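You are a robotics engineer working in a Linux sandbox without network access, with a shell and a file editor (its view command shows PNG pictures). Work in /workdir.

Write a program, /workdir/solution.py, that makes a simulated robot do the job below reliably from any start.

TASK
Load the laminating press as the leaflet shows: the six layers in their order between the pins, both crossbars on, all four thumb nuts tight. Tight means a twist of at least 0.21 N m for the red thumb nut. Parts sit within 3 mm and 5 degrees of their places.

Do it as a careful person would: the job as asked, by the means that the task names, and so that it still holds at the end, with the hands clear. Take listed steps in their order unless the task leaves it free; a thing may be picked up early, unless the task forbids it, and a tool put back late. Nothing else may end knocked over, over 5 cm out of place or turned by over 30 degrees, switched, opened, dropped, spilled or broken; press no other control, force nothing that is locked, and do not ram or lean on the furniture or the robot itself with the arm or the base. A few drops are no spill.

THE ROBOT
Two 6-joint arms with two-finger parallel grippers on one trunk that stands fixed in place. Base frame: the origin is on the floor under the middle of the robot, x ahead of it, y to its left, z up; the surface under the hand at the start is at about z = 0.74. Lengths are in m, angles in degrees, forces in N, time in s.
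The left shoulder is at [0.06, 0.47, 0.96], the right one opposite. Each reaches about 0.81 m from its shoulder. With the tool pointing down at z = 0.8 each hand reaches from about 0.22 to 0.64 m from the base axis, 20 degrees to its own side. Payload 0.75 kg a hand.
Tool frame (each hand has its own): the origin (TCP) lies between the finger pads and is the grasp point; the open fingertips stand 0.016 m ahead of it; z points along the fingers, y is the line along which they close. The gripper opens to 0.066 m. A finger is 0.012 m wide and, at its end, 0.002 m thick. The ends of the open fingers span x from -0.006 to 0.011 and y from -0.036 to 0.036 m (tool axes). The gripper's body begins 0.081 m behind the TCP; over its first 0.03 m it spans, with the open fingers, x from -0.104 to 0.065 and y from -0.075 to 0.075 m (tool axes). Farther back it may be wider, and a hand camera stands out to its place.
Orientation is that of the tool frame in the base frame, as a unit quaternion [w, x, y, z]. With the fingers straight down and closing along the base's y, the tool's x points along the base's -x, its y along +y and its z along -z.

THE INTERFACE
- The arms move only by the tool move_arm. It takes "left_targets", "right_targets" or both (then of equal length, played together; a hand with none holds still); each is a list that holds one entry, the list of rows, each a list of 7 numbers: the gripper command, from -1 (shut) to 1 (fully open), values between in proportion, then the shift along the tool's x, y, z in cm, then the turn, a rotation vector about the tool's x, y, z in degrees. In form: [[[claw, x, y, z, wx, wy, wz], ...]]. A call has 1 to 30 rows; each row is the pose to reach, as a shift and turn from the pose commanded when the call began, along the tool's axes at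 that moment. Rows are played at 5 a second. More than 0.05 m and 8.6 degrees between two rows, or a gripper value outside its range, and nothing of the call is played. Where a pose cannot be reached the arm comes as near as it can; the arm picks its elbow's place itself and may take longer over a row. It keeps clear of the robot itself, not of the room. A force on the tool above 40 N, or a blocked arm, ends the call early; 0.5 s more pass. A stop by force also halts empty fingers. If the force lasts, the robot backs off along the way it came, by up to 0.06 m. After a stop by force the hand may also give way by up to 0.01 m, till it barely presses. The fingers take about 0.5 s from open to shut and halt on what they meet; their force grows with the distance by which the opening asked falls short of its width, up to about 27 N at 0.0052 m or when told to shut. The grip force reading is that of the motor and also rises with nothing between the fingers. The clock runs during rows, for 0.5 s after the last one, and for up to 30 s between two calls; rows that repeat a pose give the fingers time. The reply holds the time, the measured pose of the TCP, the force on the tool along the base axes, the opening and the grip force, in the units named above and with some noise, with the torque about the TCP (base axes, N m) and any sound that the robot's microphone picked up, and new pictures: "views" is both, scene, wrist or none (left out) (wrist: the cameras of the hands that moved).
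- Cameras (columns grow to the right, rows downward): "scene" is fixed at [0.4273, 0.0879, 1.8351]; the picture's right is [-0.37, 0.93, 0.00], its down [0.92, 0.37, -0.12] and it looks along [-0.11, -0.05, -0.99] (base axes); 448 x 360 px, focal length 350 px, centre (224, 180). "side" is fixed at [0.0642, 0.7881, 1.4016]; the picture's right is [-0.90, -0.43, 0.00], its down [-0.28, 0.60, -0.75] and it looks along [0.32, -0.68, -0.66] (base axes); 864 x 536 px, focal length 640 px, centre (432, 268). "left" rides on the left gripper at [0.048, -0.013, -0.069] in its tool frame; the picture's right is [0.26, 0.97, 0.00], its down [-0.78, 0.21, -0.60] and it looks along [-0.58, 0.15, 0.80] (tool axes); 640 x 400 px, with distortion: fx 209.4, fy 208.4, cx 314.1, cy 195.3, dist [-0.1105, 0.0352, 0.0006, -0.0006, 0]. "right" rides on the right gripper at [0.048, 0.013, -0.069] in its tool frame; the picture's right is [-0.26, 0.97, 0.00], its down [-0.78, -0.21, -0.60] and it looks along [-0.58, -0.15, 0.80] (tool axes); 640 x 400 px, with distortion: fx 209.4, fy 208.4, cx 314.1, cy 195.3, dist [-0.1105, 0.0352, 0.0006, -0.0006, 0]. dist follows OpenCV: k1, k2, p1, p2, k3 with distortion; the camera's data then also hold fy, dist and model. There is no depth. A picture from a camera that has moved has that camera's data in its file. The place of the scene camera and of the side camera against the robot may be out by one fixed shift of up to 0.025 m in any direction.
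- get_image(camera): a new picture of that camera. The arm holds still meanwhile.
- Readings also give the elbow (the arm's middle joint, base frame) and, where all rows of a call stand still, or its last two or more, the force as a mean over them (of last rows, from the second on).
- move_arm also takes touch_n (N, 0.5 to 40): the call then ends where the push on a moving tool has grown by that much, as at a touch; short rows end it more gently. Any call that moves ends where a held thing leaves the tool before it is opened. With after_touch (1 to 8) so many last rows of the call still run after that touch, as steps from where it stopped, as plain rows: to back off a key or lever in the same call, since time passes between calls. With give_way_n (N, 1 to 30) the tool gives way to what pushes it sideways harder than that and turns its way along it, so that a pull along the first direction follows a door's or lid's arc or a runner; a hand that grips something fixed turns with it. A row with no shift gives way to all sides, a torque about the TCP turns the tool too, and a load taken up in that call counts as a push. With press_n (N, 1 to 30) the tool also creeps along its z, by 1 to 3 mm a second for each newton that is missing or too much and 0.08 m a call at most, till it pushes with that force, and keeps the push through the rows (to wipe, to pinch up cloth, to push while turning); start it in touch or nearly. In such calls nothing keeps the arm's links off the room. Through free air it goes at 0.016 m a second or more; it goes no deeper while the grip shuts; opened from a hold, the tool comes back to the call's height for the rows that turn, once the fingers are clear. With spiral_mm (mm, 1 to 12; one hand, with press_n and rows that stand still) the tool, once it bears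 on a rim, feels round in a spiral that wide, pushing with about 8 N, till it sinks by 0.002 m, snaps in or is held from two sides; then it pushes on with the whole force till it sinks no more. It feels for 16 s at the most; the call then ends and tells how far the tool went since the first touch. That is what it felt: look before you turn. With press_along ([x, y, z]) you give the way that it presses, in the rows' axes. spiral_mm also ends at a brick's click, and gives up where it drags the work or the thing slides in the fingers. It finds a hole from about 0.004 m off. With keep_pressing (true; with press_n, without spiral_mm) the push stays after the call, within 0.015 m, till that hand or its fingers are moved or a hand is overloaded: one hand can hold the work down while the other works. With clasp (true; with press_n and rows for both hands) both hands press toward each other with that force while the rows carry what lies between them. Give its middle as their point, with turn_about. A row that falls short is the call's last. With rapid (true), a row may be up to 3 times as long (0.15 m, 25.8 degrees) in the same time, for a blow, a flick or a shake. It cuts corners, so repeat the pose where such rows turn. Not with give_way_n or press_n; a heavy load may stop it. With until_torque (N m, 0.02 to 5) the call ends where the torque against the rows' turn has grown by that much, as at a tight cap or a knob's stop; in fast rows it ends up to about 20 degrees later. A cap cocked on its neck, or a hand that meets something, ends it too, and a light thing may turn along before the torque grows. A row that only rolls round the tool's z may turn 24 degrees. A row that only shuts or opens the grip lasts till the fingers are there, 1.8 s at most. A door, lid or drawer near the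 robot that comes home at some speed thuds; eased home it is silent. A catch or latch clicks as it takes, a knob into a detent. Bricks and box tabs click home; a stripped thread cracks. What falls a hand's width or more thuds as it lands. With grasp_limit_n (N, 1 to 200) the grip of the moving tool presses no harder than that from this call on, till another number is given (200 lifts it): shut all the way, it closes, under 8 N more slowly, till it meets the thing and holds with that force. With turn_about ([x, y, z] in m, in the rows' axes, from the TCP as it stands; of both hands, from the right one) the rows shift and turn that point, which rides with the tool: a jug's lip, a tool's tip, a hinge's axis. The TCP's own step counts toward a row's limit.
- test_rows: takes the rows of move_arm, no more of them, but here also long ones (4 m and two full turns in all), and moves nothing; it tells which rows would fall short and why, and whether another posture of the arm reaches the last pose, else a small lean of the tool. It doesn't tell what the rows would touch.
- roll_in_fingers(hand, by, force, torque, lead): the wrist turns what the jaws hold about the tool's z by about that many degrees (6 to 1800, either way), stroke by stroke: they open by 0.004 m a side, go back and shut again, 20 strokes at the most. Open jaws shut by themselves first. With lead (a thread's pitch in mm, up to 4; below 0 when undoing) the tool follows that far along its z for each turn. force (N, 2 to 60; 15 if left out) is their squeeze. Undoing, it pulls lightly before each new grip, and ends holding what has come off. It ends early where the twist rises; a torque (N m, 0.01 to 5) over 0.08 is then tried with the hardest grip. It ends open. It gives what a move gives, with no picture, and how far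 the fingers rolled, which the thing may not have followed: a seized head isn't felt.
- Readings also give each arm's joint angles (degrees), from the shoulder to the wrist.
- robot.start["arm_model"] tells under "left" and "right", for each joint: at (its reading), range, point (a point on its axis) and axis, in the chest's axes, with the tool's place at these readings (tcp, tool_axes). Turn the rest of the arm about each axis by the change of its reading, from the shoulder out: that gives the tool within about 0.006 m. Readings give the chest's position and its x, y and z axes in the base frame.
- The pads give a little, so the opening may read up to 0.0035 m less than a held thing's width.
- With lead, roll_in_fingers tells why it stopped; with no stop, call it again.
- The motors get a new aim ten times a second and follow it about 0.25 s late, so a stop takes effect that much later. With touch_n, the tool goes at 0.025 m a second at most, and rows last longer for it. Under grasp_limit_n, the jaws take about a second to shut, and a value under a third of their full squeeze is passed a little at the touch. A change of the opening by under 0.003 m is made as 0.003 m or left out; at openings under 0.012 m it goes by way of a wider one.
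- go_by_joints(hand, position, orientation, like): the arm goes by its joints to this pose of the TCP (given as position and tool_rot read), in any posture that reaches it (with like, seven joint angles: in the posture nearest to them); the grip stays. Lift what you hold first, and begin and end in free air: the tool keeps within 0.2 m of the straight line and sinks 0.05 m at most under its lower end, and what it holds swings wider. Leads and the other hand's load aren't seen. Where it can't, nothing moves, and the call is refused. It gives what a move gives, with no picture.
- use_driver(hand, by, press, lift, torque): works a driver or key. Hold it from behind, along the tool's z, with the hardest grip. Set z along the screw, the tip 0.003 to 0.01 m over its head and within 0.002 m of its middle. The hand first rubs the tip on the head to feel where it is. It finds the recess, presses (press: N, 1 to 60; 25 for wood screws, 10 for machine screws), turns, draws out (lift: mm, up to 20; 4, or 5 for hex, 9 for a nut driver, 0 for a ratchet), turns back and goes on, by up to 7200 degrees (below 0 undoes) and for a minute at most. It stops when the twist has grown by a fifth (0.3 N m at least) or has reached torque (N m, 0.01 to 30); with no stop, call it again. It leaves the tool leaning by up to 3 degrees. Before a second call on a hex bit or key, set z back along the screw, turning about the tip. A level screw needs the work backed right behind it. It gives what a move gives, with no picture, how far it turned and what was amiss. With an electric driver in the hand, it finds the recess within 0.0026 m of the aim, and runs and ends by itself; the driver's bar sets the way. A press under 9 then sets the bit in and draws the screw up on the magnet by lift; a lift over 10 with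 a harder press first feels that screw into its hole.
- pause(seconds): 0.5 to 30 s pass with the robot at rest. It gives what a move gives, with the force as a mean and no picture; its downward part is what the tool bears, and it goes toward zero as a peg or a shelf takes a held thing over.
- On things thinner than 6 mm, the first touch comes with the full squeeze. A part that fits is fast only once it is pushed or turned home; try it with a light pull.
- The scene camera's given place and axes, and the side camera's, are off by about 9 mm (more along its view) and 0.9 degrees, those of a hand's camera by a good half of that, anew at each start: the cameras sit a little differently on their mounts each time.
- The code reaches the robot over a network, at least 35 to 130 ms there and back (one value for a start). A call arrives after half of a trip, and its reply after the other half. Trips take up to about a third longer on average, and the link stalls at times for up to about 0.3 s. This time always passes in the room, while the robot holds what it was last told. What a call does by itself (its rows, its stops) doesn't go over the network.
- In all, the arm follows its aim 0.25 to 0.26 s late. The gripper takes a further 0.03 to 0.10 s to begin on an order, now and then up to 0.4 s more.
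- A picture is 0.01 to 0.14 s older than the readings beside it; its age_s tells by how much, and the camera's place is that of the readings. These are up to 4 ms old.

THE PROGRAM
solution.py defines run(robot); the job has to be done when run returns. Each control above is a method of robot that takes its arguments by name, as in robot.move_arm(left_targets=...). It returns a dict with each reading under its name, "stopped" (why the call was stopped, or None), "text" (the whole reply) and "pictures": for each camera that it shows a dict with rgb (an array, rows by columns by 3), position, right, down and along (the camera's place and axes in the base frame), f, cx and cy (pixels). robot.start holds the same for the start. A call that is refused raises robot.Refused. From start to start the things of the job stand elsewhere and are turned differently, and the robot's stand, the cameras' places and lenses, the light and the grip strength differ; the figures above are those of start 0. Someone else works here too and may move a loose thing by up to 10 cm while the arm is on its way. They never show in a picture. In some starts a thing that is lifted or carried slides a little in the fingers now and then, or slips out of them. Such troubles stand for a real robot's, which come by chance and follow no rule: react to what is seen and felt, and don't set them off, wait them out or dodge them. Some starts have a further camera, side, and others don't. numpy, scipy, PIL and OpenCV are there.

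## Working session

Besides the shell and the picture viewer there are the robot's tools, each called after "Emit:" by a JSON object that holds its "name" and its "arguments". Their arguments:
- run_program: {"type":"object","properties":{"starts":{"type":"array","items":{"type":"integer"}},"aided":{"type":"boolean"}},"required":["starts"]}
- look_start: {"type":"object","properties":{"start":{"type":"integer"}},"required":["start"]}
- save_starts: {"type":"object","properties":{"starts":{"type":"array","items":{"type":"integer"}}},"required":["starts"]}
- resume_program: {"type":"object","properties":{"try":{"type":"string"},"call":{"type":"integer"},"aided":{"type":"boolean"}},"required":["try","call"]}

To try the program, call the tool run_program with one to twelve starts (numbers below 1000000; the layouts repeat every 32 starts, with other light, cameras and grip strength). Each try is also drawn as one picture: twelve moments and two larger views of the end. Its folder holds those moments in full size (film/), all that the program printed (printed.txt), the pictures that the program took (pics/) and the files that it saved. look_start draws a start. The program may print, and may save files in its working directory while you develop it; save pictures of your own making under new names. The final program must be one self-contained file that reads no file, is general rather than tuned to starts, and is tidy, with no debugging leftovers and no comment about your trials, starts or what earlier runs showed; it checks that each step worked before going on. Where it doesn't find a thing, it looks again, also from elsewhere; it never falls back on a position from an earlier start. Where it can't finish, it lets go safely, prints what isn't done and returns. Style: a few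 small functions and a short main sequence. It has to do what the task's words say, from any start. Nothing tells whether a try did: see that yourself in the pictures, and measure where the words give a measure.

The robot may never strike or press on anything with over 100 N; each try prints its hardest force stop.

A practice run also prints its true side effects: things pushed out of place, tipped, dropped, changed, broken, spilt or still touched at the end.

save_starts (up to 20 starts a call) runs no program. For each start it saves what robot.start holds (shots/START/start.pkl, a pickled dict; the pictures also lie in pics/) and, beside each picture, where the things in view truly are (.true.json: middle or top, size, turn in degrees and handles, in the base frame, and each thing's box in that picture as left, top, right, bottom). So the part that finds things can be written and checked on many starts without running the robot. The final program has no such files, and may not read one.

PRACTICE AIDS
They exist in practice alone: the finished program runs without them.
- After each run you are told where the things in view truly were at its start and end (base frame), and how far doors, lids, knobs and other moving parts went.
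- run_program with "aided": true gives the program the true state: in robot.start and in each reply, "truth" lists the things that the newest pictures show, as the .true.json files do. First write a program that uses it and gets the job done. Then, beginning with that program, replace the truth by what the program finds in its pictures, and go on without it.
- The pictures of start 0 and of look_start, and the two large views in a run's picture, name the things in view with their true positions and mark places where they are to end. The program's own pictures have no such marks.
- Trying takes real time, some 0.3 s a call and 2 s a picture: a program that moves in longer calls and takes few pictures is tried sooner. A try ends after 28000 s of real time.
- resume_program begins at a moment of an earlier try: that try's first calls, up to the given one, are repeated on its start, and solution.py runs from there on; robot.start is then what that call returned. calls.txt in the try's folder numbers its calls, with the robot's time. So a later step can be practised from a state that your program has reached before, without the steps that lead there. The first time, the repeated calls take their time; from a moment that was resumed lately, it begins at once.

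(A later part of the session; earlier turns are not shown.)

View /workdir/pics/a.png

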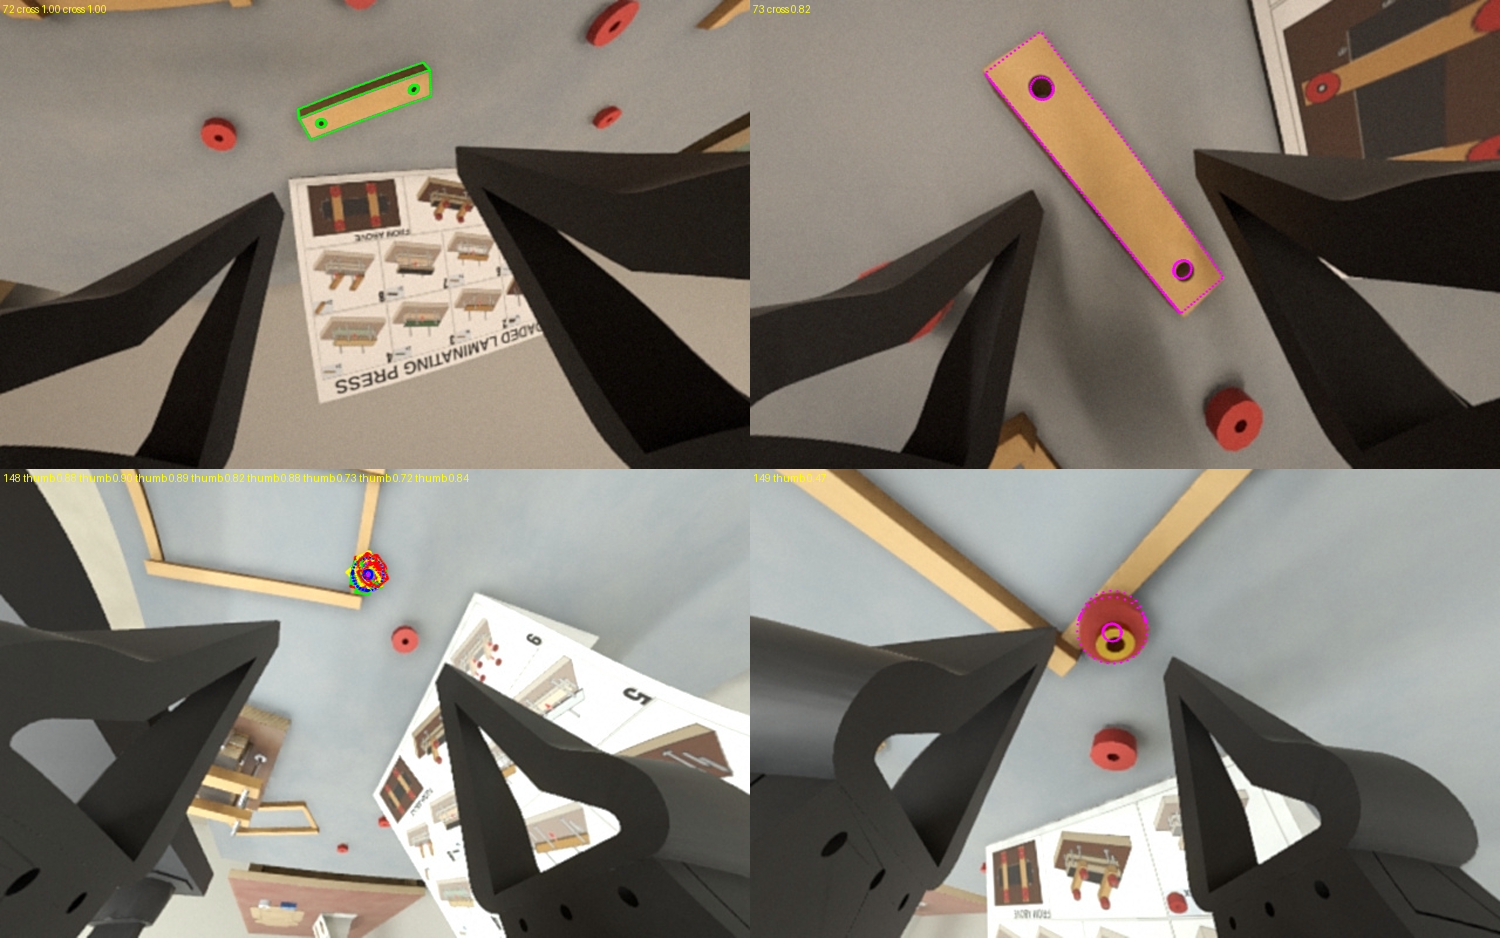

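```bash
cd /workdir && ls && ls runs | tail -30 && wc -l src/*.py
```

```text
dev
pics
runs
shots
solution.py
src
start0
truth.txt
024_start24
024_start25
024_start26
024_start4
025_start25
026_start27
026_start28
026_start29
026_start30
026_start31
026_start64
026_start67
026_start68
026_start70
026_start73
026_start77
026_start86
027_start70
028_start101
028_start107
028_start111
028_start113
028_start114
028_start115
028_start116
028_start120
028_start121
028_start122
028_start86
028_start98
  101 src/dbg.py
  190 src/p1_geometry.py
  179 src/p2_vision.py
  276 src/p3_arm.py
  129 src/p4_bench.py
  197 src/p5_plans.py
  419 src/p6_handling.py
   79 src/p7_nuts.py
   50 src/p9_main.py
 1620 total
```

```bash
cd /workdir && cat src/p1_geometry.py src/p2_vision.py
```

```text
"""Loads the laminating press: six layers, two crossbars, four thumb nuts.

The scene camera tells roughly where things are. Each hand's camera is calibrated on its own
fingers and on the press bed, and then measures parts by fitting their edges. Lengths are in
metres and angles in degrees. A pose is a 4 x 4 matrix; a thing's origin is the middle of its top
face, with x along its length.
"""
import contextlib
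import itertools
from collections import namedtuple

import cv2
import numpy as np
from numpy.linalg import inv, norm
from scipy.optimize import least_squares
from scipy.spatial import ConvexHull
from scipy.spatial.transform import Rotation


class Trouble(Exception):
    """A step did not work."""


# ---------------------------------------------------------------- poses and solids

def shift(x=0.0, y=0.0, z=0.0):
    pose = np.eye(4)
    pose[:3, 3] = x, y, z
    return pose


def turn(x=0.0, y=0.0, z=0.0):
    pose = np.eye(4)
    pose[:3, :3] = cv2.Rodrigues(np.radians([x, y, z]))[0]
    return pose


def turn_of(pose):
    return Rotation.from_matrix(pose[:3, :3]).as_rotvec(degrees=True)


def yaw_of(pose):
    return np.degrees(np.arctan2(pose[1, 0], pose[0, 0]))


def tilt_of(pose):
    return np.degrees(np.arccos(min(1.0, abs(pose[2, 2]))))


def level(pose, z):
    return shift(pose[0, 3], pose[1, 3], z) @ turn(z=yaw_of(pose))


def facing(pose, like):
    """Of the two poses of a symmetric thing the one that points like the other."""
    return pose @ turn(z=180 * (pose[:3, 0] @ like[:3, 0] < 0))


def nudge(pose, step):
    """The pose after a shift and a turn (six numbers) along its own axes."""
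    return pose @ shift(*step[:3]) @ turn(*step[3:])


def gap(pose, other):
    """The nudge that leads from one pose to the other."""
    between = inv(pose) @ other
    return np.r_[between[:3, 3], turn_of(between)]


def apart(pose, other):
    """How far two poses differ, a degree counting as 2 mm."""
    return norm(gap(pose, other) * np.repeat([1, 0.002], 3))


def apply(pose, points):
    return np.asarray(points, float) @ pose[:3, :3].T + pose[:3, 3]


def wrap(angle, period=360):
    return (angle + period / 2) % period - period / 2


class Solid:
    """A convex piece: its planes, and points spaced along its edges."""

    def __init__(self, corners, spacing=0.002):
        self.corners = corners = np.asarray(corners, float)
        hull = ConvexHull(corners)
        normals = hull.equations[:, :3]
        self.planes = np.unique(hull.equations.round(7), axis=0)
        rows = []
        for face, neighbours in enumerate(hull.neighbors):
            for k, other in enumerate(neighbours):
                if other > face and normals[face] @ normals[other] < 0.999:
                    a, b = corners[np.delete(hull.simplices[face], k)]
                    n = max(1, int(norm(b - a) / spacing))
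                    rows += [(a + (b - a) * (i + 0.5) / n, (b - a) / n, normals[face], normals[other])
                             for i in range(n)]
        self.edges = np.array(rows).transpose(1, 0, 2)

    def outline(self, eye):
        """Points and directions of the silhouette and of the sharp edges that face the eye."""
        points, steps, first, second = self.edges
        a, b = ((eye - points) * first).sum(1), ((eye - points) * second).sum(1)
        seen = (a * b < 0) | ((np.minimum(a, b) > 0) & ((first * second).sum(1) < 0.3))
        return np.stack([points[seen], steps[seen]])

    def hides(self, eye, points, grown=-1e-4):
        a = self.planes[:, :3] @ eye + self.planes[:, 3] - grown
        b = points @ self.planes[:, :3].T + self.planes[:, 3] - grown
        crossing = a / (a - b + 1e-15)
        entry, leaving = np.where(a > 0, crossing, 0).max(-1), np.where(b > 0, crossing, 1).min(-1)
        return ~((a > 0) & (b > 0)).any(-1) & (entry < leaving)

    def distance(self, points):
        return (points @ self.planes[:, :3].T + self.planes[:, 3]).max(-1)


def slab(length, width, thickness):
    return Solid(list(itertools.product((-length / 2, length / 2), (-width / 2, width / 2), (-thickness, 0))))


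def post(x, y, *rings):
    """A round upright piece, given as rings of (height, radius)."""
    angles = np.radians(np.arange(0, 360, 12))
    return Solid([(x + r * np.cos(a), y + r * np.sin(a), z) for z, r in rings for a in angles])


# ---------------------------------------------------------------- the things of the job

TABLE = 0.74
BED_TOP = TABLE + 0.0305
STUD_TOP, PIN_TOP, POST_RADIUS = 0.089, 0.040, 0.004
STUDS = [(x, y) for x in (-0.055, 0.055) for y in (-0.05, 0.05)]
PINS = [(side * x, y) for side in (-1, 1) for x, y in ((0.083, -0.0296), (0.1046, 0), (0.083, 0.0296))]


def bed_solids():
    solids, r = [slab(0.2694, 0.1494, 0.0265)], POST_RADIUS
    for x, y in STUDS:
        solids += [post(x, y, (0.001, 0.009), (0.00105, 0.009)), post(x, y, (0, r), (0.055, r)),
                   post(x, y, (0.055, r), (STUD_TOP - 0.001, r), (STUD_TOP, r - 0.001))]
    return solids + [post(x, y, (0, r), (PIN_TOP - 0.002, r), (PIN_TOP, r - 0.002)) for x, y in PINS]


class Thing:
    """A part. Its guides are the pins or studs of the bed, whose height is given."""

    def __init__(self, name, colour, size, solids=None, holes=(), guides=STUD_TOP):
        self.name, self.colour, self.size, self.guides = name, colour, np.array(size), guides
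        self.solids = (solids or [slab(*size)]) + [post(x, 0, (0, r), (5e-5, r)) for x, r in holes]
        self.round, self.thin, self.is_layer = size[0] == size[1], size[2] < 0.006, guides == PIN_TOP
        self.covers = {"green", "plywood", "white", "black"} - {colour} if self.is_layer else ()  # may lie on it
        xs, ys = (np.linspace(-side / 2, side / 2, int(side / 0.004)) for side in size[:2])
        self.face = np.array(list(itertools.product(xs, ys, [0])))
        if self.round:
            self.face = self.face[norm(self.face, axis=1) < size[0] / 2]
        self.surface = np.vstack([self.face] + [solid.edges[0] for solid in self.solids])
        self.pose = self.home = self.seat = None  # where it is, where it lay last, and where on the bed it sits
        self.handled = self.fell = False
        self.turned = self.twist = 0.0

    def distance(self, other, pose=None):
        """About how far the other thing is from this one, here or at another pose."""
        points = apply(inv(self.pose if pose is None else pose) @ other.pose, other.surface)
        return self.solids[0].distance(points).min(initial=np.inf)


def layer(name, colour, thickness):
    return Thing(name, colour, (0.2, 0.05, thickness), guides=PIN_TOP)


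def crossbar():
    return Thing("crossbar", "tan", (0.136, 0.028, 0.018), holes=[(-0.05, 0.0045), (0.05, 0.0045)])


def thumb_nut():
    head, collar = post(0, 0, (-0.012, 0.0159), (0, 0.0159)), post(0, 0, (-0.018, 0.009), (-0.012, 0.009))
    bore = post(0, 0, (-0.01805, 0.0042), (-0.018, 0.0042))
    return Thing("thumb nut", "red", (0.032, 0.032, 0.018), [head, collar, bore], [(0, 0.0042)])


def press_bed():
    return Thing("press bed", "brown", (0.27, 0.15, BED_TOP - TABLE), bed_solids())


def leaflet():
    return Thing("leaflet", "white", (0.42, 0.297, 0.002))


# ---------------------------------------------------------------- seeing

# Brightness, redness and blueness against the table's (as logarithms), how much they vary,
# and how much glare of the lamps may lie on them.
COLOURS = {
    "table": ((-0.04, 0.0, 0.0), (0.12, 0.03, 0.035), 0),
    "floor": ((-0.15, 0.06, -0.19), (0.17, 0.03, 0.05), 0),
    "deep black": ((-1.05, 0.02, 0.0), (0.25, 0.05, 0.06), 0),
    "black": ((-0.55, 0.05, -0.035), (0.11, 0.03, 0.035), 0.25),
    "white": ((0.38, 0.0, 0.0), (0.09, 0.035, 0.05), 0),
    "green": ((-0.15, -0.20, -0.22), (0.20, 0.05, 0.05), 0.4),
    "plywood": ((0.25, 0.11, -0.23), (0.11, 0.035, 0.05), 0),
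    "tan": ((0.03, 0.22, -0.42), (0.17, 0.04, 0.06), 0.2),
    "brown": ((-0.55, 0.29, -0.23), (0.16, 0.05, 0.055), 0.35),
    "red": ((-0.65, 0.85, -0.10), (0.30, 0.18, 0.10), 0.25),
}


def with_glare(colour, glare):
    green, red, blue = np.log(np.exp(2.2 * (colour[0] + np.r_[0, colour[1:]])) + glare * np.array([1, 1.1, 0.92])) / 2.2
    return np.float32([green, red - green, blue - green])


def sample(image, pixels):
    flat = np.asarray(pixels, np.float32).reshape(len(pixels), -1, 2)
    values = cv2.remap(image, flat, None, cv2.INTER_CUBIC, borderMode=cv2.BORDER_REPLICATE)
    return values.reshape(*pixels.shape[:-1], 3)


def floor_grid(centre, half, z, cell):
    xs, ys = (np.arange(c - h, c + h, cell) for c, h in zip(centre, half))
    return np.stack(np.meshgrid(xs, ys, [z], indexing="ij"), -1)[:, :, 0]


def footprint(thing, yaw, cell, margin=0.0):
    """The thing's outline, turned and grown, as a mask on a floor grid."""
    n = int((norm(thing.size[:2] / 2 + margin) + 0.012) / cell)
    x, y = np.mgrid[-n:n + 1, -n:n + 1] * cell
    c, s = np.cos(np.radians(yaw)), np.sin(np.radians(yaw))
    if thing.round:
        return np.hypot(x, y) - thing.size[0] / 2 - margin
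    return np.maximum(abs(c * x + s * y) - thing.size[0] / 2, abs(c * y - s * x) - thing.size[1] / 2) - margin


def correlate(image, mask, border=cv2.BORDER_CONSTANT):
    return cv2.filter2D(np.float32(image), -1, np.float32(mask), borderType=border)


class View:
    """A picture, the pose of its camera, and the solids (pose, solid) that block its sight."""

    def __init__(self, picture, pose, table_colour=0.0, blinds=()):
        self.picture, self.pose, self.table_colour, self.blinds = picture, pose, table_colour, list(blinds)
        self.rgb = cv2.GaussianBlur(np.float32(picture["rgb"]), (0, 0), 0.5)
        self.contrast = self.rgb @ np.float32([[0.33, 0.34, 0.33], [1, -1, 0], [0.4, 0.4, -0.8]]).T

    def project(self, points):
        lens, local = self.picture, apply(inv(self.pose), points)
        x, y = np.moveaxis(local[..., :2] / np.maximum(local[..., 2:], 1e-3), -1, 0)
        k1, k2, p1, p2, k3 = lens.get("dist", np.zeros(5))
        r2 = x * x + y * y
        radial = 1 + r2 * (k1 + r2 * (k2 + r2 * k3))
        u = x * radial + 2 * p1 * x * y + p2 * (r2 + 2 * x * x)
        v = y * radial + 2 * p2 * x * y + p1 * (r2 + 2 * y * y)
        return np.stack([lens["f"] * u + lens["cx"], lens.get("fy", lens["f"]) * v + lens["cy"]], -1)

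    def sees(self, points, others=(), margin=0.001):
        """Which of the points lie in the picture, with neither a blind nor another thing before them."""
        pixels = self.project(points)
        seen = (pixels > 2).all(-1) & (pixels < np.array(self.rgb.shape[1::-1]) - 3).all(-1)
        for pose, solid in self.blinds + [(other.pose, other.solids[0]) for other in others]:
            back = inv(pose)
            seen[seen] = ~solid.hides(apply(back, self.pose[:3, 3]), apply(back, points[seen]), margin)
        return seen

    def unclaimed(self, points, thing, others):
        """Which of the points are seen and are not in line with another thing of that thing's colour."""
        eye = self.pose[:3, 3]
        return self.sees(eye + 2 * (points - eye), [other for other in others if other.colour == thing.colour], 0.004)

    def colours(self, points):
        red, green, blue = np.moveaxis(np.log(np.maximum(sample(self.rgb, self.project(points)), 4)), -1, 0)
        return np.stack([green, red - green, blue - green], -1) - np.float32(self.table_colour)

    def materials(self, points):
        """For each material, how likely it is that the picture shows it at these points."""
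        colours = self.colours(points)
        odds = {}
        for name, (colour, spread, glare) in COLOURS.items():
            shades = [with_glare(colour, glare * share) for share in ((0, 0.3, 0.6, 1) if glare else (0,))]
            misses = [np.square(colours - shade) @ np.float32(spread) ** -2 for shade in shades]
            odds[name] = (1 + np.min(misses, 0) / 6) ** -5
        odds["black"] += odds.pop("deep black")
        total = sum(odds.values()) + 0.002
        return {name: odd / total for name, odd in odds.items()}

    def shows(self, thing, pose, others=()):
        """How much of what would be seen of the thing's top at that pose has the thing's colour and is no other's."""
        points = apply(pose, thing.face)
        own = self.materials(points)[thing.colour] * self.unclaimed(points, thing, others)
        return own.sum() / max(1, self.sees(points).sum())

    def balance(self, centre):
        """Takes the commonest greyish colour round a place as that of the table."""
        points = floor_grid(centre, (0.2, 0.35), TABLE, 0.005)
        colours = (self.colours(points) + self.table_colour)[self.sees(points)]
        colours = colours[(abs(colours[:, 1:]) < 0.2).all(1)]
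        mode = np.median(colours, 0)
        for _ in range(10):
            mode = np.average(colours, 0, np.exp(-(((colours - mode) / (0.25, 0.05, 0.05)) ** 2).sum(1)))
        self.table_colour = mode

    def search(self, thing, centre, half, z, cell=0.002, covers=(), taken=()):
        """The level pose in an area at which the thing's outline best fits its colour, and a score."""
        points = floor_grid(centre, np.add(half, thing.size[0] / 2 + 0.01), z, cell)
        seen, materials = self.sees(points), self.materials(points)
        own = materials[thing.colour] * self.unclaimed(points, thing, taken)
        foreign = (1 - own - 0.9 * sum(materials[name] for name in covers)) * seen
        allowed = (abs(points[..., :2] - centre[:2]) <= half).all(-1)
        best = (-np.inf, None)
        for yaw in [0] if thing.round else range(0, 180, 3):
            outline = footprint(thing, yaw, cell)
            inside, rim = outline < 0, (outline > 0.001) & (outline < 0.009)
            score = correlate(own - foreign, inside / inside.sum()) - correlate(own, rim / rim.sum())
            at = np.unravel_index(np.where(allowed, score, -9).argmax(), score.shape)
            if score[at] > best[0]:
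                best = score[at], shift(*points[at]) @ turn(z=yaw)
        return best[::-1]

    def edges_near(self, points, steps, reach):
        """For each point of an outline the picture's edge within reach: its pixel, normal and weight."""
        pixels = self.project(points)
        along = self.project(points + steps / 2) - self.project(points - steps / 2)
        length = norm(along, axis=1) + 1e-9
        along /= length[:, None]
        normal = along[:, ::-1] * (1, -1)
        offsets = np.arange(-reach - 1, reach + 1.1, 0.5)
        line = pixels[:, None] + offsets[:, None] * normal[:, None]
        profile = sum(sample(self.contrast, line + side * along[:, None]) for side in (-1, 0, 1)) / 3
        slope, offsets = norm(profile[:, 2:] - profile[:, :-2], axis=2), offsets[2:-2]
        before, here, after = slope[:, :-2], slope[:, 1:-1], slope[:, 2:]
        merit = np.sqrt(here) * (here >= before) * (here > after) * np.exp(-(offsets / reach) ** 2)
        peak = np.arange(len(points)), merit.argmax(1)
        fine = 0.25 * (before - after)[peak] / ((before - 2 * here + after)[peak] - 1e-9)
        found = pixels + (offsets[peak[1]] + np.clip(fine, -0.25, 0.25))[:, None] * normal
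        return found, normal, np.clip((here[peak] - 3) / 8, 0, 1) * (merit[peak] > 0), np.minimum(length / 3, 1)

    def outline(self, thing, pose, others):
        eye = apply(inv(pose), self.pose[:3, 3])
        points, steps = np.concatenate([solid.outline(eye) for solid in thing.solids], 1)
        seen = self.sees(apply(pose, points), others)
        for solid in thing.solids:
            seen[seen] = ~solid.hides(eye, points[seen])
        return points[seen], steps[seen]

    def fit_outline(self, outline, pose, expected, spread, reaches):
        """Draws outline(pose) onto the picture's edges. Gives the pose and the share that lies on edges."""
        prior, small = np.diag(1 / np.square(spread)), np.repeat([1e-6, 1e-3], 3)
        for reach in reaches:
            points, steps = outline(pose)
            if len(points) < 10:
                return pose, 0.0
            found, normal, strength, length = self.edges_near(apply(pose, points), steps @ pose[:3, :3].T, reach)
            across = lambda at: (self.project(apply(at, points)) * normal).sum(1)
            rates = (np.array([across(nudge(pose, step)) for step in np.diag(small)]) - across(pose)).T / small
            for _ in range(4):
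                miss = (found * normal).sum(1) - across(pose)
                weighted = rates.T * (strength * length / (1 + (miss / (0.4 * reach)) ** 2) ** 2 * (2 / reach) ** 2)
                self.certainty = weighted @ rates + prior
                pose = nudge(pose, np.linalg.solve(self.certainty, weighted @ miss + prior @ gap(pose, expected)))
        return pose, np.average((strength > 0.2) & (abs(miss) < 0.9), weights=length)

    def fit(self, thing, expected, spread, others=(), guesses=(), reaches=(8, 5, 3, 2, 2)):
        """The thing's pose by its edges, tried from the expected pose and from further guesses."""
        fits = [self.fit_outline(lambda at: self.outline(thing, at, others), guess, expected, spread, reaches)
                for guess in [expected, *guesses]]
        return max(fits, key=lambda fit: fit[1])
```

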